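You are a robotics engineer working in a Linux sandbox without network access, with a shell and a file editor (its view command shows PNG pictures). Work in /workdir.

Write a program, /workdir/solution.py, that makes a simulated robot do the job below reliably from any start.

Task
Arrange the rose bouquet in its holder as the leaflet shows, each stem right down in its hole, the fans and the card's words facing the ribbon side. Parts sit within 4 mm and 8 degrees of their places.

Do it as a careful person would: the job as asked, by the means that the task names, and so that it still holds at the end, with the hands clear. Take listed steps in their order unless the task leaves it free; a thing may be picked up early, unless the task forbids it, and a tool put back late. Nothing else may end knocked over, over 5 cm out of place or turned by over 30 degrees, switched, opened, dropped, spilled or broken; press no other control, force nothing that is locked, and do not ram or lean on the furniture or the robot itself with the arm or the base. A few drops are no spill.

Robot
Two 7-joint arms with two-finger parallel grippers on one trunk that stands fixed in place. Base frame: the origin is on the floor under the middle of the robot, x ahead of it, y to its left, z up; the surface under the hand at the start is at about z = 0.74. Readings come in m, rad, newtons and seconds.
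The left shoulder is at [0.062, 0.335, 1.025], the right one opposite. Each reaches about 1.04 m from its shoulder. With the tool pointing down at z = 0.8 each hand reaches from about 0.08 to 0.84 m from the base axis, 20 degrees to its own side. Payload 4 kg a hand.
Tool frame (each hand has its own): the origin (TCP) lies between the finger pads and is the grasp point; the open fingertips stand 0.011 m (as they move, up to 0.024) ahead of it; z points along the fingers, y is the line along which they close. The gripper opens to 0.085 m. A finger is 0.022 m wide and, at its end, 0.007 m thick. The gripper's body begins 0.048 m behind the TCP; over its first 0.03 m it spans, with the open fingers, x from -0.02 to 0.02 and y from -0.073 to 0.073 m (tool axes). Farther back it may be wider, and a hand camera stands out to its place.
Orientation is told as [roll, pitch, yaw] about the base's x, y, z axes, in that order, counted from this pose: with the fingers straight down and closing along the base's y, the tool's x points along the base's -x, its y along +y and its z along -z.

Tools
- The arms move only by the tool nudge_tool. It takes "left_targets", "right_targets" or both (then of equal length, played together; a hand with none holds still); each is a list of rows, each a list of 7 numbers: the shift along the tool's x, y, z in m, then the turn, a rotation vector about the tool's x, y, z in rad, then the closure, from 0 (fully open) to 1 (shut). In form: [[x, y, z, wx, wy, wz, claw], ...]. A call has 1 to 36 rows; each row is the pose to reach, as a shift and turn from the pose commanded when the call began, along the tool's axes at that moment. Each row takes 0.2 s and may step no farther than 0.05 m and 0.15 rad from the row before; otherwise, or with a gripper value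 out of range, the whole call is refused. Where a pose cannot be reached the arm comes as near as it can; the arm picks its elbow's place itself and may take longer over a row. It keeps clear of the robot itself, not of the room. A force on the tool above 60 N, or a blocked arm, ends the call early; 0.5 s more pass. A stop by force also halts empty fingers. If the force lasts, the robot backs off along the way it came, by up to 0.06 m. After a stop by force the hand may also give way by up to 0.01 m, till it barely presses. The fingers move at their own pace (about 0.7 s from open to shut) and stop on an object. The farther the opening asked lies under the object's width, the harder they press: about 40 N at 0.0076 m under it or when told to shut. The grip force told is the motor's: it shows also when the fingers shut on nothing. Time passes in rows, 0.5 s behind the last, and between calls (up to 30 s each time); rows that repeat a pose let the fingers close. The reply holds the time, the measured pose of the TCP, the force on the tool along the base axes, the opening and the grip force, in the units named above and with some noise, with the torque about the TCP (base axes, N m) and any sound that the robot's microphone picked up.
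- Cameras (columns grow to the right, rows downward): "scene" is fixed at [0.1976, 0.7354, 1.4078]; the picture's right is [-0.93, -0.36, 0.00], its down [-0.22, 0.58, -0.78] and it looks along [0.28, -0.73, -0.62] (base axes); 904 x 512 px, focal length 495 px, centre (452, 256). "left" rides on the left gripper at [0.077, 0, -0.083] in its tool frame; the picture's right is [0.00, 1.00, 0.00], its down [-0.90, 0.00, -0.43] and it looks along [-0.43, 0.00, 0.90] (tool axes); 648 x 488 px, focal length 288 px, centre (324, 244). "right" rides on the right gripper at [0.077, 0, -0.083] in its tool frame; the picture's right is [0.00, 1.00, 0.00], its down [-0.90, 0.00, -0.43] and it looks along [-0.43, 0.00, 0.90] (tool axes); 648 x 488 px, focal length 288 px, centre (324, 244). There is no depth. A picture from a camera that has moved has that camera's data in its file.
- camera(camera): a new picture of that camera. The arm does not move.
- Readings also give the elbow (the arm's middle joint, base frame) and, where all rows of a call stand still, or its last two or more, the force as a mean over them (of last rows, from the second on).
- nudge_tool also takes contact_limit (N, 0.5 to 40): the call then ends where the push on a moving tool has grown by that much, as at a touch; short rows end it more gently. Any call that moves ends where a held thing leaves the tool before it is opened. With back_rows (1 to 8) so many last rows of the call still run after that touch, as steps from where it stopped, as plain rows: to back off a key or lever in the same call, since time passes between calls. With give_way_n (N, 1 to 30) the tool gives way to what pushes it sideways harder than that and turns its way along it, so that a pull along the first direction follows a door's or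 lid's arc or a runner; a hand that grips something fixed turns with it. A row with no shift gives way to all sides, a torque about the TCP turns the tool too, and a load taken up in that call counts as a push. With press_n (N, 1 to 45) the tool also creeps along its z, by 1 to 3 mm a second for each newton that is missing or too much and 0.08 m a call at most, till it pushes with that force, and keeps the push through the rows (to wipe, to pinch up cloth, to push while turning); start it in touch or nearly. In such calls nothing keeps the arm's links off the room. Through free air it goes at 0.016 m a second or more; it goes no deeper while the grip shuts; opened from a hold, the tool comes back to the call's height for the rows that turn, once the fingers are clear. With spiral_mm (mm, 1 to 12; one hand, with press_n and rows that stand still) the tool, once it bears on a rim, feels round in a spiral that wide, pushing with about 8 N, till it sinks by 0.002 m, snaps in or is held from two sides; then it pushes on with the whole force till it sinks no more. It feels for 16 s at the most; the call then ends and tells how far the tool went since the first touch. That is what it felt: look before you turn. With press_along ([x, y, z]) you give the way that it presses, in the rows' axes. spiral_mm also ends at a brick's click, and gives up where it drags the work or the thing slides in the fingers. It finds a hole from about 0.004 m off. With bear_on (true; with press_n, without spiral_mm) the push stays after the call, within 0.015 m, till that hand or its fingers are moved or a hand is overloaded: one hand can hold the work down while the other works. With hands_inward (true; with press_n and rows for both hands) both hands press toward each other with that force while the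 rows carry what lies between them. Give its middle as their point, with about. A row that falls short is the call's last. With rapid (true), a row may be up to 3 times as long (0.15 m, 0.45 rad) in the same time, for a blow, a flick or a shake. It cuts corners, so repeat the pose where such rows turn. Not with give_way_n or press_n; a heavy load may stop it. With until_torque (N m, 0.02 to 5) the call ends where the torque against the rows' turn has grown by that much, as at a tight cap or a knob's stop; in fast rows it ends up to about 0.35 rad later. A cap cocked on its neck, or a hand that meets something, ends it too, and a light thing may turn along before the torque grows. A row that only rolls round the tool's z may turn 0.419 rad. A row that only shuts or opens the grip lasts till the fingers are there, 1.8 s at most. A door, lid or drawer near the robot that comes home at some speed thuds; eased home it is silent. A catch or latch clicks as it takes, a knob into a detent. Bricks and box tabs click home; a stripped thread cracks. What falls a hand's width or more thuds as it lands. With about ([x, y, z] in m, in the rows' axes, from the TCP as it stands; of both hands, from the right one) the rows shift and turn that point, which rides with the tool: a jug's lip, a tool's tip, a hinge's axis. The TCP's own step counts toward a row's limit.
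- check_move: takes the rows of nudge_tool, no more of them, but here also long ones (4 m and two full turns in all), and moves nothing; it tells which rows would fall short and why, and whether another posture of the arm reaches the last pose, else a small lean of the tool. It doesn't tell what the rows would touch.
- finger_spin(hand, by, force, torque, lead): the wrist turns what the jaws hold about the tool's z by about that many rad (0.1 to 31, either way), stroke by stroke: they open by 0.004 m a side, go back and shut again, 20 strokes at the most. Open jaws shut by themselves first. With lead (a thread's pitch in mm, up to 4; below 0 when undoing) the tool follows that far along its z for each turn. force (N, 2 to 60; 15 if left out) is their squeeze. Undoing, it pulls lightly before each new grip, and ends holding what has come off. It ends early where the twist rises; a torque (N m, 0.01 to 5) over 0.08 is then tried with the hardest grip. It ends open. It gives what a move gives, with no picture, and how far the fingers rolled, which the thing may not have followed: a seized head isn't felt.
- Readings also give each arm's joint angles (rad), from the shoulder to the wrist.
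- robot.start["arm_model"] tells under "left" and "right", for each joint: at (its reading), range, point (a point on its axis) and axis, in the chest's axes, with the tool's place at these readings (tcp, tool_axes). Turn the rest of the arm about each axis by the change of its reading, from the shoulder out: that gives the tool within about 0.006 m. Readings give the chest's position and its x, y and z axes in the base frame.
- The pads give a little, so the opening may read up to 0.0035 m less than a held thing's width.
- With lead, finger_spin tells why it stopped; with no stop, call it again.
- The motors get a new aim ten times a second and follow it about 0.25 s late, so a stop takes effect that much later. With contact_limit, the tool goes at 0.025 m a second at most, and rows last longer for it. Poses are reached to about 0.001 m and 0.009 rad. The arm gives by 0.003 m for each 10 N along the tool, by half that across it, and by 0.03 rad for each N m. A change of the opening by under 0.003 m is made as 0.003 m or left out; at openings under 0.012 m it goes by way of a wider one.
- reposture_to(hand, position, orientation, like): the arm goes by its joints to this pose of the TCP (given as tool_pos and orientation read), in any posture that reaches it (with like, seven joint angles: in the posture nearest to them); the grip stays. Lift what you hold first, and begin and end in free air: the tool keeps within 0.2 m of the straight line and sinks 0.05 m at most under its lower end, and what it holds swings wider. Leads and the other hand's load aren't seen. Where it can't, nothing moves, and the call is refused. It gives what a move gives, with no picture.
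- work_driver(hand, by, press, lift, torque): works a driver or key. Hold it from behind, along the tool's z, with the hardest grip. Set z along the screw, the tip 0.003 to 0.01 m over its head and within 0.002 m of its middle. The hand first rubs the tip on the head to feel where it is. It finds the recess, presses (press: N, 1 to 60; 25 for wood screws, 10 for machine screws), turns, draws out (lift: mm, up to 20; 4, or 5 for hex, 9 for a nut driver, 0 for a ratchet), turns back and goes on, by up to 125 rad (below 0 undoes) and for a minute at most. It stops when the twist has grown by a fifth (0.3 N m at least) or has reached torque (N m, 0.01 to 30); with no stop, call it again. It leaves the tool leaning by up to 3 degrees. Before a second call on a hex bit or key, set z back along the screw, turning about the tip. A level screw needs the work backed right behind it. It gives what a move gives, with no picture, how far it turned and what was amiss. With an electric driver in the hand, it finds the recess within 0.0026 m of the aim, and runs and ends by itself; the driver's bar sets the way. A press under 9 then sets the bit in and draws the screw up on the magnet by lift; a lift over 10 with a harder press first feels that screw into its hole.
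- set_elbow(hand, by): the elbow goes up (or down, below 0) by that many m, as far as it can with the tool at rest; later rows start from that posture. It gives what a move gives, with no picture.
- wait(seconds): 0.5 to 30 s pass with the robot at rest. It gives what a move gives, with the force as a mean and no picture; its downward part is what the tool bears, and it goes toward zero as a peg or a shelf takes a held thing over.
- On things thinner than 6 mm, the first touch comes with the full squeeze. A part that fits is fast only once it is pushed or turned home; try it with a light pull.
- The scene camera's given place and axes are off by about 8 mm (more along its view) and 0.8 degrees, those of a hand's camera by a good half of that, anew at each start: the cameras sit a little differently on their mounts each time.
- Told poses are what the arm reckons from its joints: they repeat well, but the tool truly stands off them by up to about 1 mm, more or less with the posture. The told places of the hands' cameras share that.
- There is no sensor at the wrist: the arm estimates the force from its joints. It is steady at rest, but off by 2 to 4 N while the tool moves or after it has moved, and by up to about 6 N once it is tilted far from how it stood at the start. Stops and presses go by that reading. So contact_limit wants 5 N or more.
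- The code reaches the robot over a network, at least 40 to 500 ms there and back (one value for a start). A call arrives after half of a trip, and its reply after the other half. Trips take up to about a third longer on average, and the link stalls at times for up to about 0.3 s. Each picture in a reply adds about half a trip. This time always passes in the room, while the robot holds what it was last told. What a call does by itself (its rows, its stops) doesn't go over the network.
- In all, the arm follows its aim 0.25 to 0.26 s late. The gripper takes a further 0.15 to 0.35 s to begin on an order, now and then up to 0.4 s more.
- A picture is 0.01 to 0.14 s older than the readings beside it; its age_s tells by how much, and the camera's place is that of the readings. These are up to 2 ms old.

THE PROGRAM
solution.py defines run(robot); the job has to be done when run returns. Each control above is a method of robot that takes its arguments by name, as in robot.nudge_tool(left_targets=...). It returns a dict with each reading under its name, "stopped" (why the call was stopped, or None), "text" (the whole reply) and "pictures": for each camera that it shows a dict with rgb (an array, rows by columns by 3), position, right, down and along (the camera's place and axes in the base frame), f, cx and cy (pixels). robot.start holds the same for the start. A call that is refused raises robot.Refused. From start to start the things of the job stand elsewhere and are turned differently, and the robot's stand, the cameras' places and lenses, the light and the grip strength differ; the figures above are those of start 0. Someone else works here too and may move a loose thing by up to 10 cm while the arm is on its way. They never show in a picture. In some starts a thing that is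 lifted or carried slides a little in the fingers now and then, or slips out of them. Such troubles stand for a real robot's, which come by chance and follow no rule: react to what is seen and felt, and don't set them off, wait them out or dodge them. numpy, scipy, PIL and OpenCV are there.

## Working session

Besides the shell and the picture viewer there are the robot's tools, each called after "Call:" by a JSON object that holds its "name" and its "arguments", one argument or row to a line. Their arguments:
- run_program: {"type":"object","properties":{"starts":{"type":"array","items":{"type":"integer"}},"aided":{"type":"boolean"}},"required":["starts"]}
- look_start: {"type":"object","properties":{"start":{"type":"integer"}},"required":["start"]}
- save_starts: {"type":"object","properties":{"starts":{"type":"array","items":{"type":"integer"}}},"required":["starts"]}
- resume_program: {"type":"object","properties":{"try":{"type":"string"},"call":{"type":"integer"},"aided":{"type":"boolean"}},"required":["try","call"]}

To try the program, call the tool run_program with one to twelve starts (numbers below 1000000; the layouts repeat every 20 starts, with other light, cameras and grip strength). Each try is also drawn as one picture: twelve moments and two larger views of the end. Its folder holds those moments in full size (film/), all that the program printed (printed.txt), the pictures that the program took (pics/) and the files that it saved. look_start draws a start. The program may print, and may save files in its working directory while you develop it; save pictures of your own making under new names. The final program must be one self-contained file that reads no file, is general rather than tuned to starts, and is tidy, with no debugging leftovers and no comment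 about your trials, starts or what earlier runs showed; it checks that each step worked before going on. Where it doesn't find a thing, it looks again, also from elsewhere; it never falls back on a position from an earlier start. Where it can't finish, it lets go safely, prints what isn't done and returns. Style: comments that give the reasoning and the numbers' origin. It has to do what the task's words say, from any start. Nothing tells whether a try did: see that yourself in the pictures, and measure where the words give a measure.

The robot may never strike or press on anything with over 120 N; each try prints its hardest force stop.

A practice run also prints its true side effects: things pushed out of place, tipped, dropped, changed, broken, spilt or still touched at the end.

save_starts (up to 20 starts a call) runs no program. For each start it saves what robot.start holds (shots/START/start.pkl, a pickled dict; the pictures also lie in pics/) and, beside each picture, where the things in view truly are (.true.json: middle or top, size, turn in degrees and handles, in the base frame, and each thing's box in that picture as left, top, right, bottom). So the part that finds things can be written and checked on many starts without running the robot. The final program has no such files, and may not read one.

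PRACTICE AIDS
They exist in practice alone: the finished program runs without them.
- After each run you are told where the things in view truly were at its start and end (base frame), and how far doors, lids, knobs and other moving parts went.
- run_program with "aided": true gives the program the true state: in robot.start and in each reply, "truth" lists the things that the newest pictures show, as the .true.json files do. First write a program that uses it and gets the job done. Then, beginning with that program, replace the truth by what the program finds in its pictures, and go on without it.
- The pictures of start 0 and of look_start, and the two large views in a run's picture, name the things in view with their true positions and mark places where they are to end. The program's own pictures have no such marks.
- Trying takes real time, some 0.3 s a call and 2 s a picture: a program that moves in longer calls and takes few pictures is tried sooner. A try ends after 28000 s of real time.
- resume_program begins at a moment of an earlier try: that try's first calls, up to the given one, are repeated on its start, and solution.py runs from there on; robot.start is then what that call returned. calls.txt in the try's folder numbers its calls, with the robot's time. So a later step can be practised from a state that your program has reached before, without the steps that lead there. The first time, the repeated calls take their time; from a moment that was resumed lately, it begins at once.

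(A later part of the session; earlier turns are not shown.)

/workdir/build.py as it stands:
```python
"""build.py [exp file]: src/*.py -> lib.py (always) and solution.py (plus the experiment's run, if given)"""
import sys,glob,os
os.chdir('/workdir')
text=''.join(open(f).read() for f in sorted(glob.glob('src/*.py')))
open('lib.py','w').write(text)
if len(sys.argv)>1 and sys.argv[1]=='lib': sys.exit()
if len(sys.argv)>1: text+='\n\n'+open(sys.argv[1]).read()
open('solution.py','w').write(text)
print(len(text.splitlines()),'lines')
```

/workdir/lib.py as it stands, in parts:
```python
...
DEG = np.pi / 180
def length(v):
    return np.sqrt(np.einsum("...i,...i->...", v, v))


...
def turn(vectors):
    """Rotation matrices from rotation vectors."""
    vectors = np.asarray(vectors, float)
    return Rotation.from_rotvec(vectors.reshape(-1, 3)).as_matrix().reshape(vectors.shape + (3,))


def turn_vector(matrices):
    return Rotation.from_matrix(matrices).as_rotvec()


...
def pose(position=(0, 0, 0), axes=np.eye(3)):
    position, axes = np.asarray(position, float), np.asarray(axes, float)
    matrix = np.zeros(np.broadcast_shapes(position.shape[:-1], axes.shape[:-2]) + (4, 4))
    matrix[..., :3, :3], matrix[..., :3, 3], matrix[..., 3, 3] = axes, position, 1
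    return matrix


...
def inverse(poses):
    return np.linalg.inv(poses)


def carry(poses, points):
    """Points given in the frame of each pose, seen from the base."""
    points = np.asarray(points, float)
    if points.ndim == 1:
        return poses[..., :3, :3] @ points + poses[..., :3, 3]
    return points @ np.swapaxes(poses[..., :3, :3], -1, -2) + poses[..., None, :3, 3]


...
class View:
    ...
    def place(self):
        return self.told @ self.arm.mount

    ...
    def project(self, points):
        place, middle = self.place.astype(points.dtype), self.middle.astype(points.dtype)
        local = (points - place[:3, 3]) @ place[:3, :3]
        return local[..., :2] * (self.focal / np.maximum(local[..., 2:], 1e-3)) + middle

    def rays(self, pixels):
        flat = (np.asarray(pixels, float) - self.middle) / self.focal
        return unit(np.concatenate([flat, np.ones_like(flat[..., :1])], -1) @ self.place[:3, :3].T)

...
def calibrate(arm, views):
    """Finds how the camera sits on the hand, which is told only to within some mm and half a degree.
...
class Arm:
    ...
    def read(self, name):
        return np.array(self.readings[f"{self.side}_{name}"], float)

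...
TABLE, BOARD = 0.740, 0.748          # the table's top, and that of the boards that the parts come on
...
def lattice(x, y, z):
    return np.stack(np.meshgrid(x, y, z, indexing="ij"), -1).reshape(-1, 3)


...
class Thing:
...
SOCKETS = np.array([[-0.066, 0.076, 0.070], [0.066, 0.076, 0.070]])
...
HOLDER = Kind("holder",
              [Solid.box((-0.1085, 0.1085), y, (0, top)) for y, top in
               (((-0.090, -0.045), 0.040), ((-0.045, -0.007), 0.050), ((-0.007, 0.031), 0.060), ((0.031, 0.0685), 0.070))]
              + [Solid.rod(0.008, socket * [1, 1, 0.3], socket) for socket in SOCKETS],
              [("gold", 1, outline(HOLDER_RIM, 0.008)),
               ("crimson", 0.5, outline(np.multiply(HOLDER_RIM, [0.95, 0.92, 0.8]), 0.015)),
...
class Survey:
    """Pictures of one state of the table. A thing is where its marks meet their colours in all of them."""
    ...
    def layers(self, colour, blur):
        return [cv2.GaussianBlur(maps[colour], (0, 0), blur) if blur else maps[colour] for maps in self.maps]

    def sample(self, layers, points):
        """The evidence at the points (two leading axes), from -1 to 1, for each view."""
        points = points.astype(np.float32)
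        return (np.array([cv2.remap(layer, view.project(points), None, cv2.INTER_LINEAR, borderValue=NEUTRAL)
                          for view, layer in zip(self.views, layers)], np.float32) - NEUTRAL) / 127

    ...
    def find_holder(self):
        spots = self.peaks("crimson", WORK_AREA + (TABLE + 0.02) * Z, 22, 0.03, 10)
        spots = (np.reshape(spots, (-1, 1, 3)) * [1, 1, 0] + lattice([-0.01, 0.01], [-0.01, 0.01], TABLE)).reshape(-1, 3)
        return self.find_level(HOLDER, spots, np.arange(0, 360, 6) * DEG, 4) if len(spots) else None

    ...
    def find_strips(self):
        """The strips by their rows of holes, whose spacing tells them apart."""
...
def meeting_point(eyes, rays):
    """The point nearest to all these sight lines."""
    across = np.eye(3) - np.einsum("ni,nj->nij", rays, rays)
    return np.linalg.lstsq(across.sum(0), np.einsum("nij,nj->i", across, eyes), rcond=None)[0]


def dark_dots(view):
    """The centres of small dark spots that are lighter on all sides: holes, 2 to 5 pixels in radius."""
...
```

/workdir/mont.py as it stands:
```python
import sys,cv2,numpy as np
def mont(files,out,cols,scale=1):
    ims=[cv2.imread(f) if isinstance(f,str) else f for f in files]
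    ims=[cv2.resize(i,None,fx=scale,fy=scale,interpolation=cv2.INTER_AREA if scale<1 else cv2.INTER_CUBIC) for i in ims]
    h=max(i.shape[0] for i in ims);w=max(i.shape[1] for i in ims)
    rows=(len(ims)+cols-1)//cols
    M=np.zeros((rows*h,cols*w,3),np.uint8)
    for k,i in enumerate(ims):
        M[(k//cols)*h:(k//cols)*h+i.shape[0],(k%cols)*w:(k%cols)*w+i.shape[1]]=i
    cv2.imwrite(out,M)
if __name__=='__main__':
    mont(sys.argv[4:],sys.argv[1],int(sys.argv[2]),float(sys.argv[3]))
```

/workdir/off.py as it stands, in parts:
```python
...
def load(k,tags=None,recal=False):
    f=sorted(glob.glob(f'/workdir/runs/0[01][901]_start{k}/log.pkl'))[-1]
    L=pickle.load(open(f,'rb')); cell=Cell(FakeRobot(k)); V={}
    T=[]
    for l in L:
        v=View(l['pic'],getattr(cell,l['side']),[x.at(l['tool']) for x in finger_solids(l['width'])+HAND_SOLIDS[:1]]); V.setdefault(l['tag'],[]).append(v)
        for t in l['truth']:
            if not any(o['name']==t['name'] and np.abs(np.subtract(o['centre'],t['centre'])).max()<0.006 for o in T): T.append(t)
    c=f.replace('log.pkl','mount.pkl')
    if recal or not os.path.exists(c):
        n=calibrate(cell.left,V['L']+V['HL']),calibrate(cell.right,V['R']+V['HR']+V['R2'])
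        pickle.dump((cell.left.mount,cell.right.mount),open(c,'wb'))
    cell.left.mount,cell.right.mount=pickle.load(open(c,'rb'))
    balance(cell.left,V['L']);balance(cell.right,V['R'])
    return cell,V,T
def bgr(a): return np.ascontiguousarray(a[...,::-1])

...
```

Call:
{"name": "run_program", "arguments": {
  "starts": [20,21,22,23,24,25,26,27,28,29],
  "aided": true
}}

```text
start 20: the program ran to its end; ended at 125 s after 87 calls; force stops 0; side effects: none; picture: runs/012_start20/film.png
truly, at the start (base frame, m): bouquet holder middle [0.446, 0.008, 0.775], turned 178.0 degrees; low foam strip middle [0.357, 0.318, 0.77], turned 93.0 degrees; medium foam strip middle [0.433, 0.273, 0.78], turned -92.0 degrees; tall foam strip middle [0.507, 0.271, 0.79], turned -92.0 degrees; short rose middle [0.348, -0.2, 0.802], turned -90.0 degrees; short rose middle [0.35, -0.28, 0.802], turned -90.0 degrees; short rose middle [0.35, -0.358, 0.802], turned -90.0 degrees; short rose middle [0.491, -0.09, 0.794], turned -10.0 degrees; short rose middle [0.427, -0.28, 0.802], turned -90.0 degrees; short rose middle [0.438, -0.402, 0.763], turned 116.0 degrees; short rose middle [0.509, -0.15, 0.756], turned -45.0 degrees; short rose middle [0.503, -0.278, 0.802], turned -90.0 degrees; short rose middle [0.545, -0.334, 0.786], turned 94.0 degrees; eucalyptus sprig middle [0.589, -0.175, 0.766], turned 55.0 degrees; eucalyptus sprig middle [0.582, -0.276, 0.827], turned -92.0 degrees; card pick middle [0.576, -0.36, 0.828], turned -90.0 degrees
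truly, at the end (base frame, m): bouquet holder middle [0.446, 0.008, 0.775], turned 178.0 degrees; low foam strip middle [0.357, 0.318, 0.77], turned 93.0 degrees; medium foam strip middle [0.433, 0.273, 0.78], turned -92.0 degrees; tall foam strip middle [0.507, 0.271, 0.79], turned -92.0 degrees; short rose middle [0.348, -0.2, 0.802], turned -90.0 degrees; short rose middle [0.35, -0.28, 0.802], turned -90.0 degrees; short rose middle [0.35, -0.358, 0.802], turned -90.0 degrees; short rose middle [0.491, -0.09, 0.794], turned -10.0 degrees; short rose middle [0.427, -0.28, 0.802], turned -90.0 degrees; short rose middle [0.438, -0.402, 0.763], turned 116.0 degrees; short rose middle [0.509, -0.15, 0.756], turned -45.0 degrees; short rose middle [0.503, -0.278, 0.802], turned -90.0 degrees; short rose middle [0.545, -0.334, 0.786], turned 94.0 degrees; eucalyptus sprig middle [0.589, -0.175, 0.766], turned 55.0 degrees; eucalyptus sprig middle [0.582, -0.276, 0.827], turned -92.0 degrees; card pick middle [0.576, -0.36, 0.828], turned -90.0 degrees
RRRRRRRRRRLLLLLLLLLLLLLRRR 76

start 21: the program ran to its end; ended at 94 s after 88 calls; force stops 0; side effects: none; picture: runs/012_start21/film.png
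truly, at the start (base frame, m): bouquet holder middle [0.531, -0.079, 0.775], turned -110.0 degrees; low foam strip middle [0.388, 0.252, 0.77], turned -104.0 degrees; medium foam strip middle [0.459, 0.234, 0.78], turned -104.0 degrees; tall foam strip middle [0.531, 0.215, 0.79], turned -104.0 degrees; short rose middle [0.361, -0.294, 0.757], turned -156.0 degrees; short rose middle [0.399, -0.41, 0.802], turned -87.0 degrees; short rose middle [0.421, -0.478, 0.787], turned 126.0 degrees; short rose middle [0.466, -0.289, 0.766], turned 67.0 degrees; short rose middle [0.507, -0.363, 0.785], turned 6.0 degrees; short rose middle [0.534, -0.468, 0.783], turned -52.0 degrees; short rose middle [0.576, -0.232, 0.758], turned -35.0 degrees; short rose middle [0.558, -0.4, 0.802], turned -85.0 degrees; short rose middle [0.561, -0.481, 0.802], turned -87.0 degrees; eucalyptus sprig middle [0.623, -0.255, 0.755], turned 92.0 degrees; eucalyptus sprig middle [0.692, -0.305, 0.755], turned -27.0 degrees; card pick middle [0.633, -0.477, 0.828], turned -87.0 degrees
truly, at the end (base frame, m): bouquet holder middle [0.531, -0.079, 0.775], turned -110.0 degrees; low foam strip middle [0.388, 0.252, 0.77], turned -104.0 degrees; medium foam strip middle [0.459, 0.234, 0.78], turned -104.0 degrees; tall foam strip middle [0.531, 0.215, 0.79], turned -104.0 degrees; short rose middle [0.361, -0.294, 0.757], turned -156.0 degrees; short rose middle [0.399, -0.41, 0.802], turned -87.0 degrees; short rose middle [0.421, -0.478, 0.787], turned 126.0 degrees; short rose middle [0.466, -0.289, 0.766], turned 67.0 degrees; short rose middle [0.507, -0.363, 0.785], turned 6.0 degrees; short rose middle [0.534, -0.468, 0.783], turned -52.0 degrees; short rose middle [0.576, -0.232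, 0.758], turned -35.0 degrees; short rose middle [0.558, -0.4, 0.802], turned -85.0 degrees; short rose middle [0.561, -0.481, 0.802], turned -87.0 degrees; eucalyptus sprig middle [0.623, -0.255, 0.755], turned 92.0 degrees; eucalyptus sprig middle [0.692, -0.305, 0.755], turned -27.0 degrees; card pick middle [0.633, -0.477, 0.828], turned -87.0 degrees
RRRRRRRRRRLLLLLLLLLLLLLRRR 81

start 22: the program ran to its end; ended at 130 s after 89 calls; force stops 0; side effects: none; picture: runs/012_start22/film.png
truly, at the start (base frame, m): bouquet holder middle [0.459, -0.029, 0.775], turned 116.0 degrees; low foam strip middle [0.351, 0.248, 0.77], turned -87.0 degrees; medium foam strip middle [0.425, 0.252, 0.78], turned -87.0 degrees; tall foam strip middle [0.499, 0.256, 0.79], turned -87.0 degrees; short rose middle [0.318, -0.223, 0.768], turned -177.0 degrees; short rose middle [0.35, -0.33, 0.802], turned -90.0 degrees; short rose middle [0.35, -0.408, 0.802], turned -90.0 degrees; short rose middle [0.425, -0.206, 0.756], turned -132.0 degrees; short rose middle [0.423, -0.33, 0.802], turned -90.0 degrees; short rose middle [0.423, -0.408, 0.802], turned -90.0 degrees; short rose middle [0.492, -0.163, 0.756], turned -83.0 degrees; short rose middle [0.503, -0.331, 0.802], turned -90.0 degrees; short rose middle [0.531, -0.507, 0.755], turned -82.0 degrees; eucalyptus sprig middle [0.625, -0.207, 0.755], turned -173.0 degrees; eucalyptus sprig middle [0.596, -0.289, 0.779], turned -58.0 degrees; card pick middle [0.576, -0.408, 0.828], turned -90.0 degrees
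truly, at the end (base frame, m): bouquet holder middle [0.459, -0.029, 0.775], turned 116.0 degrees; low foam strip middle [0.351, 0.248, 0.77], turned -87.0 degrees; medium foam strip middle [0.425, 0.252, 0.78], turned -87.0 degrees; tall foam strip middle [0.499, 0.256, 0.79], turned -87.0 degrees; short rose middle [0.318, -0.223, 0.768], turned -177.0 degrees; short rose middle [0.35, -0.408, 0.802], turned -90.0 degrees; short rose middle [0.425, -0.206, 0.756], turned -132.0 degrees; short rose middle [0.423, -0.33, 0.802], turned -90.0 degrees; short rose middle [0.423, -0.408, 0.802], turned -90.0 degrees; short rose middle [0.492, -0.163, 0.756], turned -83.0 degrees; short rose middle [0.503, -0.331, 0.802], turned -90.0 degrees; short rose middle [0.531, -0.507, 0.755], turned -82.0 degrees; eucalyptus sprig middle [0.625, -0.207, 0.755], turned -173.0 degrees; eucalyptus sprig middle [0.596, -0.289, 0.779], turned -58.0 degrees; card pick middle [0.576, -0.408, 0.828], turned -90.0 degrees; pleated fan middle [0.559, 0.313, 0.845], turned -87.0 degrees
RRRRRRRRRRLLLLLLLLLLLLLRRR 88

start 23: the program ran to its end; ended at 103 s after 87 calls; force stops 0; side effects: none; picture: runs/012_start23/film.png
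truly, at the start (base frame, m): bouquet holder middle [0.544, -0.001, 0.775], turned -175.0 degrees; low foam strip middle [0.446, 0.253, 0.77], turned -87.0 degrees; medium foam strip middle [0.52, 0.257, 0.78], turned -87.0 degrees; tall foam strip middle [0.594, 0.26, 0.79], turned -87.0 degrees; short rose middle [0.412, -0.189, 0.756], turned -45.0 degrees; short rose middle [0.45, -0.28, 0.802], turned -90.0 degrees; short rose middle [0.53, -0.481, 0.755], turned -31.0 degrees; short rose middle [0.489, -0.21, 0.768], turned 159.0 degrees; short rose middle [0.527, -0.28, 0.802], turned -90.0 degrees; short rose middle [0.527, -0.358, 0.802], turned -90.0 degrees; short rose middle [0.62, -0.173, 0.763], turned 97.0 degrees; short rose middle [0.604, -0.281, 0.802], turned -90.0 degrees; short rose middle [0.643, -0.398, 0.763], turned -180.0 degrees; eucalyptus sprig middle [0.726, -0.133, 0.755], turned 8.0 degrees; eucalyptus sprig middle [0.731, -0.356, 0.755], turned 19.0 degrees; card pick middle [0.676, -0.359, 0.828], turned -90.0 degrees
truly, at the end (base frame, m): bouquet holder middle [0.544, -0.001, 0.775], turned -175.0 degrees; low foam strip middle [0.446, 0.253, 0.77], turned -87.0 degrees; medium foam strip middle [0.52, 0.257, 0.78], turned -87.0 degrees; tall foam strip middle [0.594, 0.26, 0.79], turned -87.0 degrees; short rose middle [0.412, -0.189, 0.756], turned -45.0 degrees; short rose middle [0.45, -0.28, 0.802], turned -90.0 degrees; short rose middle [0.53, -0.481, 0.755], turned -31.0 degrees; short rose middle [0.489, -0.21, 0.768], turned 159.0 degrees; short rose middle [0.527, -0.28, 0.802], turned -90.0 degrees; short rose middle [0.527, -0.358, 0.802], turned -90.0 degrees; short rose middle [0.62, -0.173, 0.763], turned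 97.0 degrees; short rose middle [0.604, -0.281, 0.802], turned -90.0 degrees; short rose middle [0.643, -0.398, 0.763], turned -180.0 degrees; eucalyptus sprig middle [0.726, -0.133, 0.755], turned 8.0 degrees; eucalyptus sprig middle [0.731, -0.356, 0.755], turned 19.0 degrees; card pick middle [0.676, -0.359, 0.828], turned -90.0 degrees
RRRRRRRRRRLLLLLLLLLLLLLRRR 81

start 24: the program ran to its end; ended at 109 s after 88 calls; force stops 0; side effects: none; picture: runs/012_start24/film.png
truly, at the start (base frame, m): bouquet holder middle [0.388, -0.081, 0.775], turned -163.0 degrees; low foam strip middle [0.307, 0.232, 0.77], turned -95.0 degrees; medium foam strip middle [0.381, 0.226, 0.78], turned -95.0 degrees; tall foam strip middle [0.455, 0.219, 0.79], turned -95.0 degrees; short rose middle [0.254, -0.284, 0.755], turned -20.0 degrees; short rose middle [0.3, -0.38, 0.802], turned -90.0 degrees; short rose middle [0.282, -0.508, 0.755], turned 126.0 degrees; short rose middle [0.378, -0.267, 0.768], turned 123.0 degrees; short rose middle [0.377, -0.38, 0.802], turned -90.0 degrees; short rose middle [0.377, -0.458, 0.802], turned -90.0 degrees; short rose middle [0.49, -0.325, 0.763], turned 170.0 degrees; short rose middle [0.453, -0.379, 0.802], turned -90.0 degrees; short rose middle [0.472, -0.513, 0.755], turned 81.0 degrees; eucalyptus sprig middle [0.586, -0.5, 0.755], turned -22.0 degrees; eucalyptus sprig middle [0.532, -0.378, 0.827], turned -90.0 degrees; card pick middle [0.526, -0.46, 0.828], turned -90.0 degrees
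truly, at the end (base frame, m): bouquet holder middle [0.388, -0.081, 0.775], turned -163.0 degrees; low foam strip middle [0.307, 0.232, 0.77], turned -95.0 degrees; medium foam strip middle [0.381, 0.226, 0.78], turned -95.0 degrees; tall foam strip middle [0.455, 0.219, 0.79], turned -95.0 degrees; short rose middle [0.254, -0.284, 0.755], turned -20.0 degrees; short rose middle [0.3, -0.38, 0.802], turned -90.0 degrees; short rose middle [0.378, -0.267, 0.768], turned 123.0 degrees; short rose middle [0.377, -0.38, 0.802], turned -90.0 degrees; short rose middle [0.377, -0.458, 0.802], turned -90.0 degrees; short rose middle [0.49, -0.325, 0.763], turned 170.0 degrees; short rose middle [0.453, -0.379, 0.802], turned -90.0 degrees; short rose middle [0.472, -0.513, 0.755], turned 81.0 degrees; eucalyptus sprig middle [0.586, -0.5, 0.755], turned -22.0 degrees; eucalyptus sprig middle [0.532, -0.378, 0.827], turned -90.0 degrees; card pick middle [0.526, -0.46, 0.828], turned -90.0 degrees; pleated fan middle [0.523, 0.267, 0.845], turned -95.0 degrees
RRRRRRRRRRLLLLLLLLLLLLLRRR 88

start 25: the program ran to its end; ended at 114 s after 91 calls; force stops 0; side effects: none; picture: runs/012_start25/film.png
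truly, at the start (base frame, m): bouquet holder middle [0.495, 0.103, 0.775], turned 7.0 degrees; low foam strip middle [0.32, 0.271, 0.77], turned 85.0 degrees; medium foam strip middle [0.427, 0.353, 0.78], turned -96.0 degrees; tall foam strip middle [0.528, 0.471, 0.789], turned 84.0 degrees; short rose middle [0.311, -0.096, 0.756], turned 98.0 degrees; short rose middle [0.344, -0.231, 0.802], turned -89.0 degrees; short rose middle [0.345, -0.309, 0.802], turned -89.0 degrees; short rose middle [0.419, -0.151, 0.802], turned -89.0 degrees; short rose middle [0.421, -0.231, 0.802], turned -89.0 degrees; short rose middle [0.454, -0.287, 0.764], turned 8.0 degrees; short rose middle [0.497, -0.15, 0.802], turned -89.0 degrees; short rose middle [0.498, -0.227, 0.802], turned -89.0 degrees; short rose middle [0.549, -0.408, 0.755], turned -8.0 degrees; eucalyptus sprig middle [0.558, -0.111, 0.766], turned 49.0 degrees; eucalyptus sprig middle [0.576, -0.227, 0.827], turned -89.0 degrees; card pick middle [0.571, -0.309, 0.828], turned -90.0 degrees
truly, at the end (base frame, m): bouquet holder middle [0.495, 0.103, 0.775], turned 7.0 degrees; low foam strip middle [0.32, 0.271, 0.77], turned 85.0 degrees; medium foam strip middle [0.427, 0.353, 0.78], turned -96.0 degrees; tall foam strip middle [0.528, 0.471, 0.789], turned 84.0 degrees; short rose middle [0.311, -0.096, 0.756], turned 98.0 degrees; short rose middle [0.344, -0.231, 0.802], turned -89.0 degrees; short rose middle [0.345, -0.309, 0.802], turned -89.0 degrees; short rose middle [0.419, -0.151, 0.802], turned -89.0 degrees; short rose middle [0.421, -0.231, 0.802], turned -89.0 degrees; short rose middle [0.454, -0.287, 0.764], turned 8.0 degrees; short rose middle [0.497, -0.15, 0.802], turned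 -89.0 degrees; short rose middle [0.498, -0.227, 0.802], turned -89.0 degrees; short rose middle [0.549, -0.408, 0.755], turned -8.0 degrees; eucalyptus sprig middle [0.558, -0.111, 0.766], turned 49.0 degrees; eucalyptus sprig middle [0.576, -0.227, 0.827], turned -89.0 degrees; card pick middle [0.571, -0.309, 0.828], turned -90.0 degrees
RRRRRRRRRRLLLLLLLLLLLLLRRR 75

start 26: the program ran to its end; ended at 110 s after 87 calls; force stops 0; side effects: none; picture: runs/012_start26/film.png
truly, at the start (base frame, m): bouquet holder middle [0.522, -0.076, 0.775], turned -162.0 degrees; low foam strip middle [0.404, 0.219, 0.77], turned -98.0 degrees; medium foam strip middle [0.477, 0.176, 0.78], turned 87.0 degrees; tall foam strip middle [0.551, 0.2, 0.79], turned -98.0 degrees; short rose middle [0.356, -0.302, 0.76], turned -159.0 degrees; short rose middle [0.396, -0.38, 0.802], turned -90.0 degrees; short rose middle [0.369, -0.5, 0.758], turned 50.0 degrees; short rose middle [0.422, -0.301, 0.767], turned 17.0 degrees; short rose middle [0.474, -0.381, 0.802], turned -90.0 degrees; short rose middle [0.492, -0.482, 0.77], turned -2.0 degrees; short rose middle [0.535, -0.258, 0.763], turned -34.0 degrees; short rose middle [0.553, -0.381, 0.802], turned -90.0 degrees; short rose middle [0.552, -0.459, 0.802], turned -90.0 degrees; eucalyptus sprig middle [0.693, -0.284, 0.755], turned -4.0 degrees; eucalyptus sprig middle [0.686, -0.424, 0.755], turned 37.0 degrees; card pick middle [0.626, -0.459, 0.828], turned -90.0 degrees
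truly, at the end (base frame, m): bouquet holder middle [0.522, -0.076, 0.775], turned -162.0 degrees; low foam strip middle [0.404, 0.219, 0.77], turned -98.0 degrees; medium foam strip middle [0.477, 0.176, 0.78], turned 87.0 degrees; tall foam strip middle [0.551, 0.2, 0.79], turned -98.0 degrees; short rose middle [0.356, -0.302, 0.76], turned -159.0 degrees; short rose middle [0.369, -0.5, 0.758], turned 50.0 degrees; short rose middle [0.422, -0.301, 0.767], turned 17.0 degrees; short rose middle [0.474, -0.381, 0.802], turned -90.0 degrees; short rose middle [0.492, -0.482, 0.77], turned -2.0 degrees; short rose middle [0.535, -0.258, 0.763], turned -34.0 degrees; short rose middle [0.553, -0.381, 0.802], turned -90.0 degrees; short rose middle [0.552, -0.459, 0.802], turned -90.0 degrees; eucalyptus sprig middle [0.693, -0.284, 0.755], turned -4.0 degrees; eucalyptus sprig middle [0.686, -0.424, 0.755], turned 37.0 degrees; card pick middle [0.626, -0.459, 0.828], turned -90.0 degrees; pleated fan middle [0.621, 0.245, 0.845], turned -98.0 degrees
RRRRRRRRRRLLLLLLLLLLLLLRRR 89

start 27: the program ran to its end; ended at 102 s after 89 calls; force stops 0; side effects: none; picture: runs/012_start27/film.png
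truly, at the start (base frame, m): bouquet holder middle [0.456, -0.069, 0.775], turned 164.0 degrees; low foam strip middle [0.318, 0.169, 0.77], turned -86.0 degrees; medium foam strip middle [0.412, 0.196, 0.78], turned -92.0 degrees; tall foam strip middle [0.492, 0.289, 0.79], turned 88.0 degrees; short rose middle [0.457, -0.231, 0.766], turned -8.0 degrees; short rose middle [0.39, -0.297, 0.763], turned -104.0 degrees; short rose middle [0.361, -0.412, 0.802], turned -90.0 degrees; short rose middle [0.436, -0.257, 0.802], turned -90.0 degrees; short rose middle [0.438, -0.332, 0.802], turned -90.0 degrees; short rose middle [0.434, -0.412, 0.802], turned -89.0 degrees; short rose middle [0.509, -0.253, 0.802], turned -93.0 degrees; short rose middle [0.543, -0.275, 0.805], turned -69.0 degrees; short rose middle [0.613, -0.4, 0.773], turned -84.0 degrees; eucalyptus sprig middle [0.581, -0.211, 0.758], turned -11.0 degrees; eucalyptus sprig middle [0.65, -0.329, 0.765], turned -62.0 degrees; card pick middle [0.587, -0.413, 0.828], turned -89.0 degrees
truly, at the end (base frame, m): bouquet holder middle [0.456, -0.069, 0.775], turned 164.0 degrees; low foam strip middle [0.318, 0.169, 0.77], turned -86.0 degrees; medium foam strip middle [0.412, 0.196, 0.78], turned -92.0 degrees; tall foam strip middle [0.492, 0.289, 0.79], turned 88.0 degrees; short rose middle [0.457, -0.231, 0.766], turned -8.0 degrees; short rose middle [0.39, -0.297, 0.763], turned -104.0 degrees; short rose middle [0.361, -0.412, 0.802], turned -90.0 degrees; short rose middle [0.436, -0.257, 0.802], turned -90.0 degrees; short rose middle [0.438, -0.332, 0.802], turned -90.0 degrees; short rose middle [0.434, -0.412, 0.802], turned -89.0 degrees; short rose middle [0.509, -0.253,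 0.802], turned -93.0 degrees; short rose middle [0.543, -0.275, 0.805], turned -69.0 degrees; short rose middle [0.613, -0.4, 0.773], turned -84.0 degrees; eucalyptus sprig middle [0.581, -0.211, 0.758], turned -11.0 degrees; eucalyptus sprig middle [0.65, -0.329, 0.765], turned -62.0 degrees; card pick middle [0.587, -0.413, 0.828], turned -89.0 degrees
RRRRRRRRRRLLLLLLLLLLLLLRRR 82

start 28: the program ran to its end; ended at 99 s after 89 calls; force stops 0; side effects: none; picture: runs/012_start28/film.png
truly, at the start (base frame, m): bouquet holder middle [0.46, 0.063, 0.775], turned 10.0 degrees; low foam strip middle [0.343, 0.341, 0.77], turned -89.0 degrees; medium foam strip middle [0.417, 0.341, 0.78], turned -89.0 degrees; tall foam strip middle [0.491, 0.342, 0.79], turned -89.0 degrees; short rose middle [0.306, -0.166, 0.755], turned 21.0 degrees; short rose middle [0.353, -0.277, 0.802], turned -84.0 degrees; short rose middle [0.361, -0.354, 0.802], turned -84.0 degrees; short rose middle [0.369, -0.063, 0.756], turned 86.0 degrees; short rose middle [0.43, -0.269, 0.802], turned -84.0 degrees; short rose middle [0.438, -0.347, 0.802], turned -84.0 degrees; short rose middle [0.501, -0.185, 0.802], turned -84.0 degrees; short rose middle [0.51, -0.259, 0.802], turned -81.0 degrees; short rose middle [0.531, -0.27, 0.805], turned -59.0 degrees; eucalyptus sprig middle [0.58, -0.175, 0.827], turned -84.0 degrees; eucalyptus sprig middle [0.587, -0.253, 0.827], turned -84.0 degrees; card pick middle [0.59, -0.332, 0.828], turned -84.0 degrees
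truly, at the end (base frame, m): bouquet holder middle [0.46, 0.063, 0.775], turned 10.0 degrees; low foam strip middle [0.343, 0.341, 0.77], turned -89.0 degrees; medium foam strip middle [0.417, 0.341, 0.78], turned -89.0 degrees; tall foam strip middle [0.491, 0.342, 0.79], turned -89.0 degrees; short rose middle [0.306, -0.166, 0.755], turned 21.0 degrees; short rose middle [0.353, -0.277, 0.802], turned -84.0 degrees; short rose middle [0.361, -0.354, 0.802], turned -84.0 degrees; short rose middle [0.369, -0.063, 0.756], turned 86.0 degrees; short rose middle [0.43, -0.269, 0.802], turned -84.0 degrees; short rose middle [0.438, -0.347, 0.802], turned -84.0 degrees; short rose middle [0.501, -0.185, 0.802], turned -84.0 degrees; short rose middle [0.51, -0.259, 0.802], turned -81.0 degrees; short rose middle [0.531, -0.27, 0.805], turned -59.0 degrees; eucalyptus sprig middle [0.58, -0.175, 0.827], turned -84.0 degrees; eucalyptus sprig middle [0.587, -0.253, 0.827], turned -84.0 degrees; card pick middle [0.59, -0.332, 0.828], turned -84.0 degrees
RRRRRRRRRRLLLLLLLLLLLLLRRR 81

start 29: the program ran to its end; ended at 122 s after 89 calls; force stops 0; side effects: none; picture: runs/012_start29/film.png
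truly, at the start (base frame, m): bouquet holder middle [0.487, 0.152, 0.775], turned 3.0 degrees; low foam strip middle [0.311, 0.429, 0.768], turned 101.0 degrees; medium foam strip middle [0.428, 0.397, 0.78], turned -89.0 degrees; tall foam strip middle [0.502, 0.398, 0.79], turned -89.0 degrees; short rose middle [0.353, -0.062, 0.766], turned 84.0 degrees; short rose middle [0.385, -0.141, 0.765], turned 164.0 degrees; short rose middle [0.366, -0.323, 0.756], turned -88.0 degrees; short rose middle [0.425, -0.1, 0.802], turned -91.0 degrees; short rose middle [0.428, -0.179, 0.802], turned -93.0 degrees; short rose middle [0.452, -0.241, 0.768], turned 159.0 degrees; short rose middle [0.536, -0.042, 0.756], turned -57.0 degrees; short rose middle [0.503, -0.179, 0.802], turned -90.0 degrees; short rose middle [0.53, -0.275, 0.77], turned 161.0 degrees; eucalyptus sprig middle [0.626, -0.056, 0.755], turned -177.0 degrees; eucalyptus sprig middle [0.582, -0.179, 0.827], turned -90.0 degrees; card pick middle [0.581, -0.26, 0.828], turned -90.0 degrees
truly, at the end (base frame, m): bouquet holder middle [0.487, 0.152, 0.775], turned 3.0 degrees; low foam strip middle [0.311, 0.429, 0.768], turned 101.0 degrees; medium foam strip middle [0.428, 0.397, 0.78], turned -89.0 degrees; tall foam strip middle [0.502, 0.398, 0.79], turned -89.0 degrees; short rose middle [0.353, -0.062, 0.766], turned 84.0 degrees; short rose middle [0.385, -0.141, 0.765], turned 164.0 degrees; short rose middle [0.366, -0.323, 0.756], turned -88.0 degrees; short rose middle [0.425, -0.1, 0.802], turned -91.0 degrees; short rose middle [0.428, -0.179, 0.802], turned -93.0 degrees; short rose middle [0.452, -0.241, 0.768], turned 159.0 degrees; short rose middle [0.536, -0.042, 0.756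], turned -57.0 degrees; short rose middle [0.503, -0.179, 0.802], turned -90.0 degrees; short rose middle [0.53, -0.275, 0.77], turned 161.0 degrees; eucalyptus sprig middle [0.626, -0.056, 0.755], turned -177.0 degrees; eucalyptus sprig middle [0.582, -0.179, 0.827], turned -90.0 degrees; card pick middle [0.581, -0.26, 0.828], turned -90.0 degrees
RRRRRRRRRRLLLLLLLLLLLLLRRR 92
```

```bash
cd /workdir && python3 - <<'E'
s=open('off.py').read()
s=s.replace("""    f=sorted(glob.glob(f'/workdir/runs/0[01][901]_start{k}/log.pkl'))[-1]""","""    f=sorted(glob.glob(f'/workdir/runs/0[01][9012]_start{k}/log.pkl'))[-1]""")
s=s.replace("""        n=calibrate(cell.left,V['L']+V['HL']),calibrate(cell.right,V['R']+V['HR']+V['R2'])
""","""        n=(calibrate(cell.left,V['L']+V['HL']),calibrate(cell.right,V['R']+V['HR']+V['R2'])) if k<20 else (calibrate(cell.left,V['L']),calibrate(cell.right,V['R']))
        print('matches',n)
""")
open('off.py','w').write(s)
E
cat > t1.py <<'E'
from off import *
def vec(m): return np.r_[m[:3,3]*1000,turn_vector(m[:3,:3])*1000].round(1)
for k in range(20,30):
    cell,V,T=load(k,recal=True)
    m=[vec(cell.left.mount),vec(cell.right.mount)]
    S=Survey(V['L']); st=S.find_strips()
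    out=[]
    for kind,t in st.items():
        tr=[x for x in T if x['name'].split()[0]==kind.name.split()[0]][0]
        out.append(((carry(t.place,-kind.height/2*Z)-tr['centre'])*1000).round(1).tolist())
    hl=Survey(V['HL']).find_holder(); hr=Survey(V['HR']).find_holder(); tr=[x for x in T if 'holder' in x['name']][0]
    print(k,out,'holder L,R',((hl.place[:2,3]-tr['centre'][:2])*1000).round(1),((hr.place[:2,3]-tr['centre'][:2])*1000).round(1))
    calibrate(cell.left,V['L']+V['HL']);calibrate(cell.right,V['R']+V['HR'])
    print('   mount',m[0],vec(cell.left.mount)-m[0],'|',m[1],vec(cell.right.mount)-m[1])
E
time python3 t1.py
```

```text
matches (np.int64(579), np.int64(690))
20 [[-0.8, -0.7, -1.3], [-0.1, -0.1, -1.2], [-0.1, -0.4, -1.3]] holder L,R [-0.4  0.8] [1.4 0.8]
   mount [-1.8  1.1  1.5  3.6  2.  -4.1] [-0.1  0.1 -0.1  0.1  0.1  0.1] | [-0.9  0.6 -8.7 -4.2 -1.9 -2.1] [-0.3 -0.4 -0.1 -1.   1.  -0.8]
matches (np.int64(710), np.int64(1405))
21 [[-0.0, 0.2, -0.9], [0.8, 0.2, -0.6], [0.5, 1.1, -0.5]] holder L,R [-0.1  0.9] [0.6 0.3]
   mount [ 3.   0.9 -0.7  2.8 -3.3 -3.4] [ 0.1 -1.1 -0.3 -2.6 -0.2  0.4] | [ 6.3  4.6  0.9  3.1  0.4 -7.8] [-0.5 -0.7 -1.2 -2.4  1.1  0.2]
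matches (np.int64(754), np.int64(1160))
22 [[-0.0, 0.2, -1.0], [-0.2, -0.1, -0.8], [-0.3, -0.2, -0.8]] holder L,R [0.4 0.2] [ 2.6 -0.7]
   mount [ 3.4  0.6  5.9 -1.2  5.2 -4.3] [-0.1 -0.2 -0.2 -0.3  0.2  0.2] | [  3.3   2.3   3.4  -1.5 -10.4   1.7] [-0.2  0.2 -0.5  0.1  0.5 -0.6]
matches (np.int64(849), np.int64(1062))
23 [[-0.0, 0.3, -0.3], [-0.2, -0.3, -0.4], [-0.3, 0.3, -0.4]] holder L,R [-0.8  2.2] [-0.7  3.2]
   mount [ 0.5 -1.   0.9 -1.9  1.3 -9.2] [ 0.2 -0.3  0.4 -0.2 -0.5  0. ] | [ 5.3  5.7 -0.2  0.8  3.2  2.9] [-0.4 -0.4  0.7 -0.3  0.7  0. ]
matches (np.int64(468), np.int64(1417))
24 [[1.4, -0.8, 0.5], [1.2, -1.7, 1.0], [1.0, -1.6, 1.3]] holder L,R [-0.  -0.2] [0.9 1.3]
   mount [ 1.9  4.1 -8.3 -5.7  1.4 10.7] [ 0.7 -0.5  0.9 -0.2 -1.6  0.2] | [-1.6  0.5 -4.4  3.7 -4.4  0.5] [-0.3 -0.3 -0.1 -1.2  0.6  0.4]
matches (np.int64(859), np.int64(802))
25 [[-0.1, -1.5, -0.6], [0.0, -1.2, -0.5], [0.0, -0.7, -0.1]] holder L,R [ 0.3 -2.6] [ 0.  -2.4]
   mount [-2.4 -5.1 -7.5 -0.7  2.  -2.6] [ 0.1  0.6  0.3  1.8  0.  -0.4] | [-2.4 -2.8 -1.8 -3.6  2.2  1.5] [ 0.4 -0.1  0.1 -0.2 -0.8 -0.1]
matches (np.int64(983), np.int64(1254))
26 [[0.7, 0.6, -0.8], [0.5, 0.4, -0.7], [0.3, -0.3, -0.7]] holder L,R [-0.4  1.1] [-0.3  1.5]
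   mount [-1.7 -4.3 -0.7 -2.5 -1.4  7.3] [-0.1  0.5  0.   1.2  0.2 -0.7] | [ 1.7 -2.7  7.1 -3.5 -3.6  6.7] [ 0.4  0.2 -0.4  0.1 -0.7 -0.3]
matches (np.int64(738), np.int64(962))
27 [[-0.2, 0.2, -0.8], [-0.1, 0.0, -0.8], [-0.4, -0.4, -1.1]] holder L,R [-0.1  1.5] [0.1 0.9]
   mount [ 0.3 -2.7 15.5 -0.5 -3.6 -4.9] [-0.4 -0.5 -0.2 -1.1  1.1 -0.2] | [-0.7  1.6 -0.1 -3.3 -7.1  3.1] [ 0.6 -0.2  0.5 -0.1 -1.4  0.5]
matches (np.int64(562), np.int64(725))
28 [[-0.6, -0.5, -0.9], [-0.7, 0.2, -0.8], [-0.7, -0.1, -0.8]] holder L,R [-0.1 -1.1] [-0.3 -0.6]
   mount [ -1.8  -1.   -8.8  -3.5 -12.7  -2.6] [ 0.   0.   0.   0.  -0.1  0. ] | [ 0.2 -2.   1.7  7.7 -1.7 -2.8] [-1.8  1.9  0.5  4.4  2.9  3.4]
matches (np.int64(751), np.int64(897))
29 [[-3.1, -0.5, -1.2], [-0.1, 0.1, -1.0], [-0.1, 0.4, -0.8]] holder L,R [-0.2 -1.7] [-0.1 -2.5]
   mount [-0.8 -2.5 -2.7  3.5  3.4 -7.3] [ 0.4 -0.2 -0.4 -1.2 -1.   0.4] | [ 2.4 -0.5  9.1  1.9 -2.5  8.4] [ 0.3  0.3  0.2  0.5 -0.8  0.7]
real	2m3.531s
user	1m49.016s
sys	0m17.346s
```

```bash
cd /workdir
cat > t1.py <<'E'
from off import *
ims=[]
for k in (23,25):
    cell,V,T=load(k)
    tr=[x for x in T if 'holder' in x['name']][0]
    for v in V['HR'][:2]:
        th=Thing(HOLDER,pose([*tr['centre'][:2],TABLE],turn(tr['yaw']*DEG*Z)))
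        im=cv2.resize(bgr(v.rgb),None,fx=3,fy=3,interpolation=cv2.INTER_CUBIC)
        for u in (v.project(carry(th.place,HOLDER.marks[0][2]))+0.5)*3-0.5: cv2.circle(im,tuple(np.round(u).astype(int)),2,(255,255,0),-1)
        for u in (v.project(carry(th.place,SOCKETS))+0.5)*3-0.5: cv2.circle(im,tuple(np.round(u).astype(int)),2,(255,255,0),-1)
        c=((v.project(th.middle)+0.5)*3).astype(int); x=np.clip(c[0]-480,0,1944-960); y=np.clip(c[1]-380,0,1464-760)
        ims.append(im[y:y+760,x:x+960])
mont(ims,'tmp/a.png',2,0.85)
E
python3 t1.py
```

```text
(no output)
```

View /workdir/tmp/a.png

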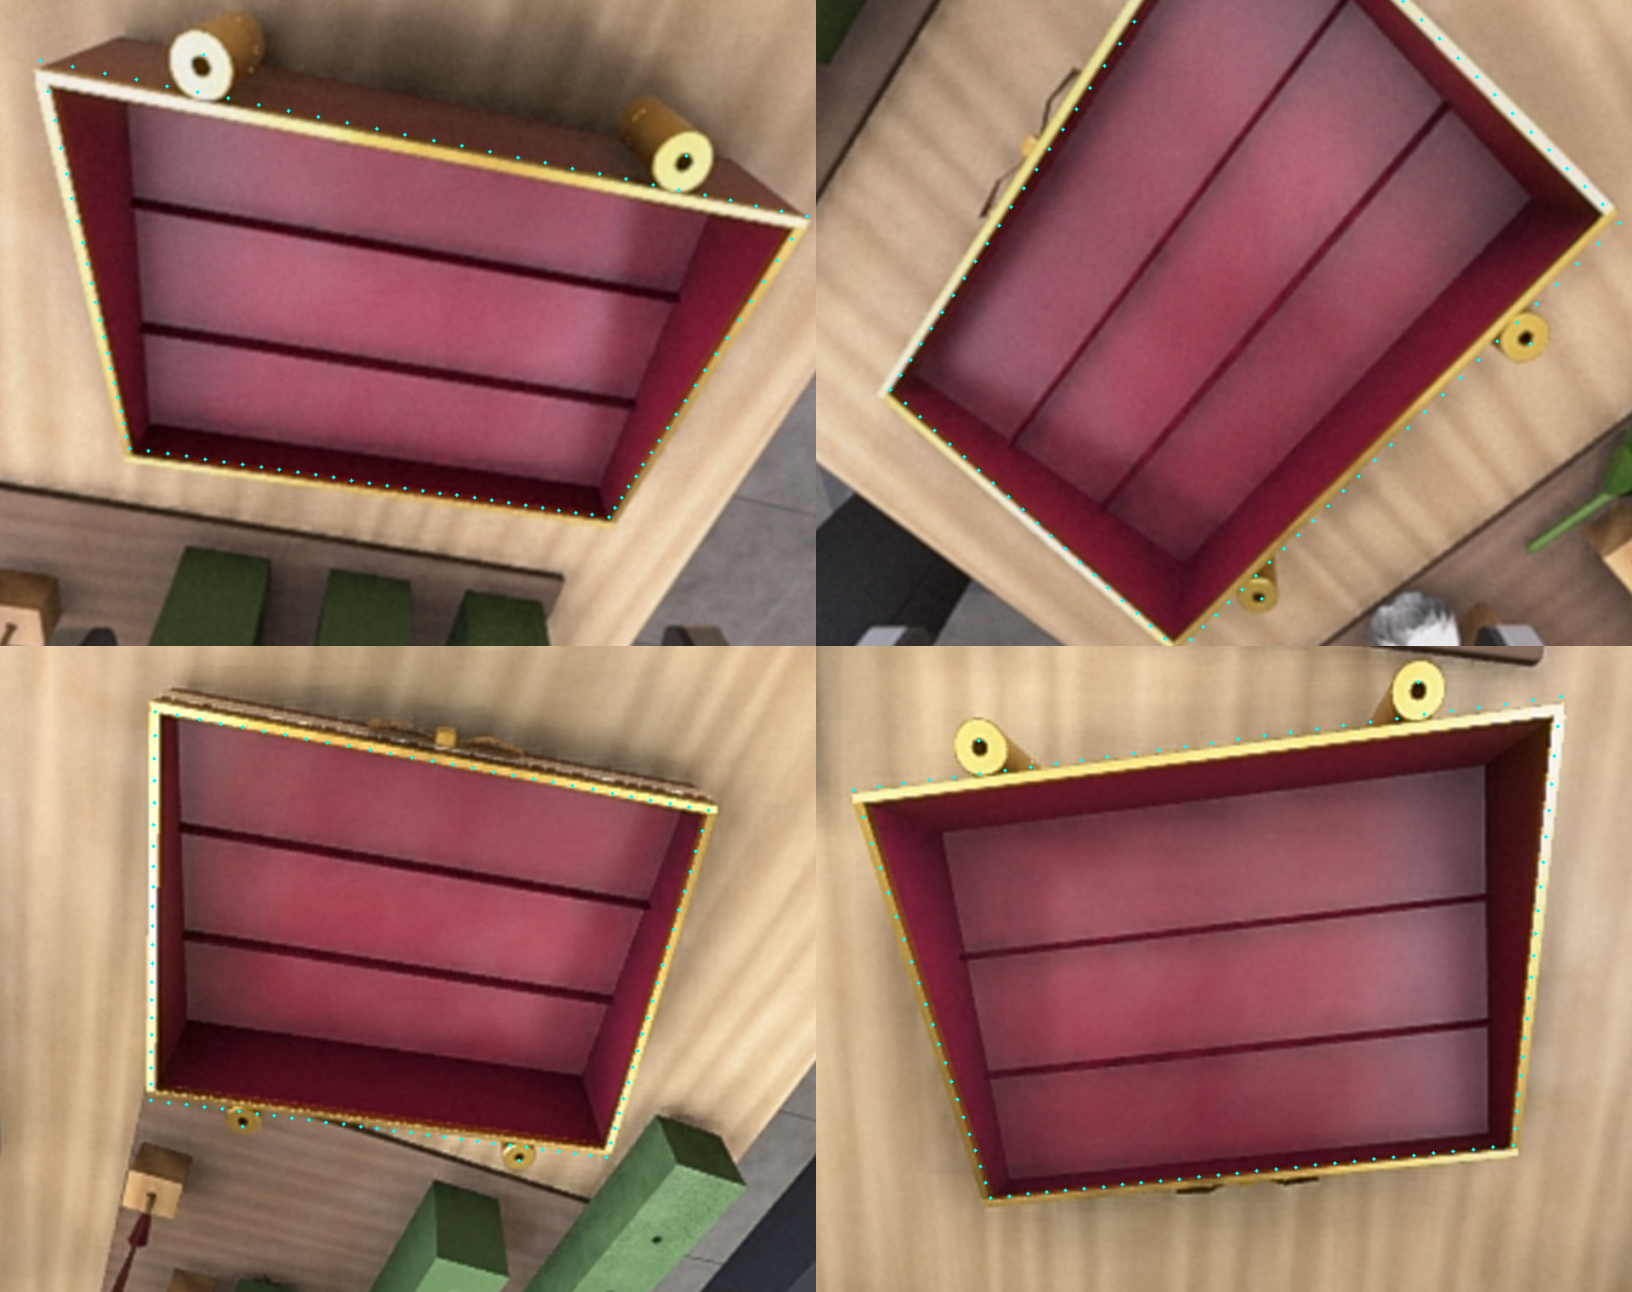

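```bash
cd /workdir && cat > t1.py <<'E'
from off import *
from scipy.optimize import minimize
D=[]
socks=[]
for k in range(20,30):
    cell,V,T=load(k)
    tr=[x for x in T if 'holder' in x['name']][0]
    P=pose([*tr['centre'][:2],TABLE],turn(tr['yaw']*DEG*Z))
    for tag in('HR','HL'):
        S=Survey(V[tag]); D.append((S.views,S.layers('crimson',0.7),P))
        for s in SOCKETS:
            e=[];r=[]
            for v in S.views:
                d=dark_dots(v); u=v.project(carry(P,s)); g=length(d-u)
                if len(g) and g.min()<5: e.append(v.eye); r.append(v.rays(d[g.argmin()]))
            if len(e)>1: socks.append(np.r_[carry(inverse(P),meeting_point(e,r)),len(e)])
        S.maps=None
socks=np.array(socks)
for sg in(-1,1): q=socks[socks[:,0]*sg>0]; print(len(q),q.mean(0),q.std(0))
def ev(pts,off):
    tot=0
    for views,L,P in D:
        S.views=views
        tot+=S.sample(L,carry(P[None],pts+off)).mean()-S.sample(L,carry(P[None],pts-off)).mean()
    return tot/len(D)
t=np.linspace(-1,1,30)[:,None]
for name,base,along,inn in(('front',[0,-0.0812,0.03],[0.09,0,0],Y),('back',[0,0.0672,0.07],[0.09,0,0],-Y),('side+',[0.107,-0.007,0.05],[0,0.06,0.06*40/148],-X),('side-',[-0.107,-0.007,0.05],[0,0.06,0.06*40/148],X)):
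    best=max((ev(np.array(base)+t*along+inn*a+Z*b,inn*0.0012),a,b) for a in np.arange(-0.004,0.007,0.0005) for b in np.arange(-0.005,0.005,0.001))
    print(name,round(best[0],2),np.array(base)+inn*best[1]+Z*best[2])
E
time python3 t1.py
```

```text
20 [-0.0661  0.0752  0.0698  2.9   ] [0.0005 0.0009 0.0011 0.3   ]
19 [0.0659 0.0749 0.0698 2.9474] [0.0005 0.0008 0.001  0.2233]
front 1.03 [ 0.     -0.0792  0.031 ]
back 1.05 [0.     0.0632 0.067 ]
side+ 1.12 [ 0.1045 -0.007   0.049 ]
side- 1.03 [-0.1045 -0.007   0.05  ]
real	0m10.537s
user	0m9.402s
sys	0m0.842s
```

```bash
cd /workdir && cat > t1.py <<'E'
from off import *
ys=np.arange(-0.05,0.035,0.00025); zs=np.arange(0,0.016,0.001); acc=np.zeros((len(zs),len(ys)))
for k in range(20,30):
    cell,V,T=load(k)
    tr=[x for x in T if 'holder' in x['name']][0]
    P=pose([*tr['centre'][:2],TABLE],turn(tr['yaw']*DEG*Z))
    for v in V['HR']+V['HL']:
        g=np.log(v.rgb.astype(np.float32).sum(2)+10)
        for i,z in enumerate(zs):
            px=v.project(carry(P,lattice(np.linspace(-0.05,0.05,15),ys,z))).astype(np.float32).reshape(15,-1,2)
            r=cv2.remap(g,px,None,1).mean(0); acc[i]+=r-np.median(r)
acc/=60
for sel in(ys<-0.01,ys>-0.01):
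    a=np.where(sel,acc,0); i,j=np.unravel_index(a.argmin(),a.shape); w=ys[(a[i]<a[i,j]/2)]; print(zs[i],ys[j],w.min(),w.max())
E
python3 t1.py; grep -h -o "truly, at the end.\{0,420\}" -r runs/00[5-7]*/*.txt | head -3; ls runs/006_start8
```

```text
0.007 -0.03274999999999999 -0.03474999999999999 -0.030499999999999985
0.007 0.016500000000000056 0.014500000000000055 0.01875000000000006
calls.txt
film
film.png
log.pkl
pics
printed.txt
solution.py
```

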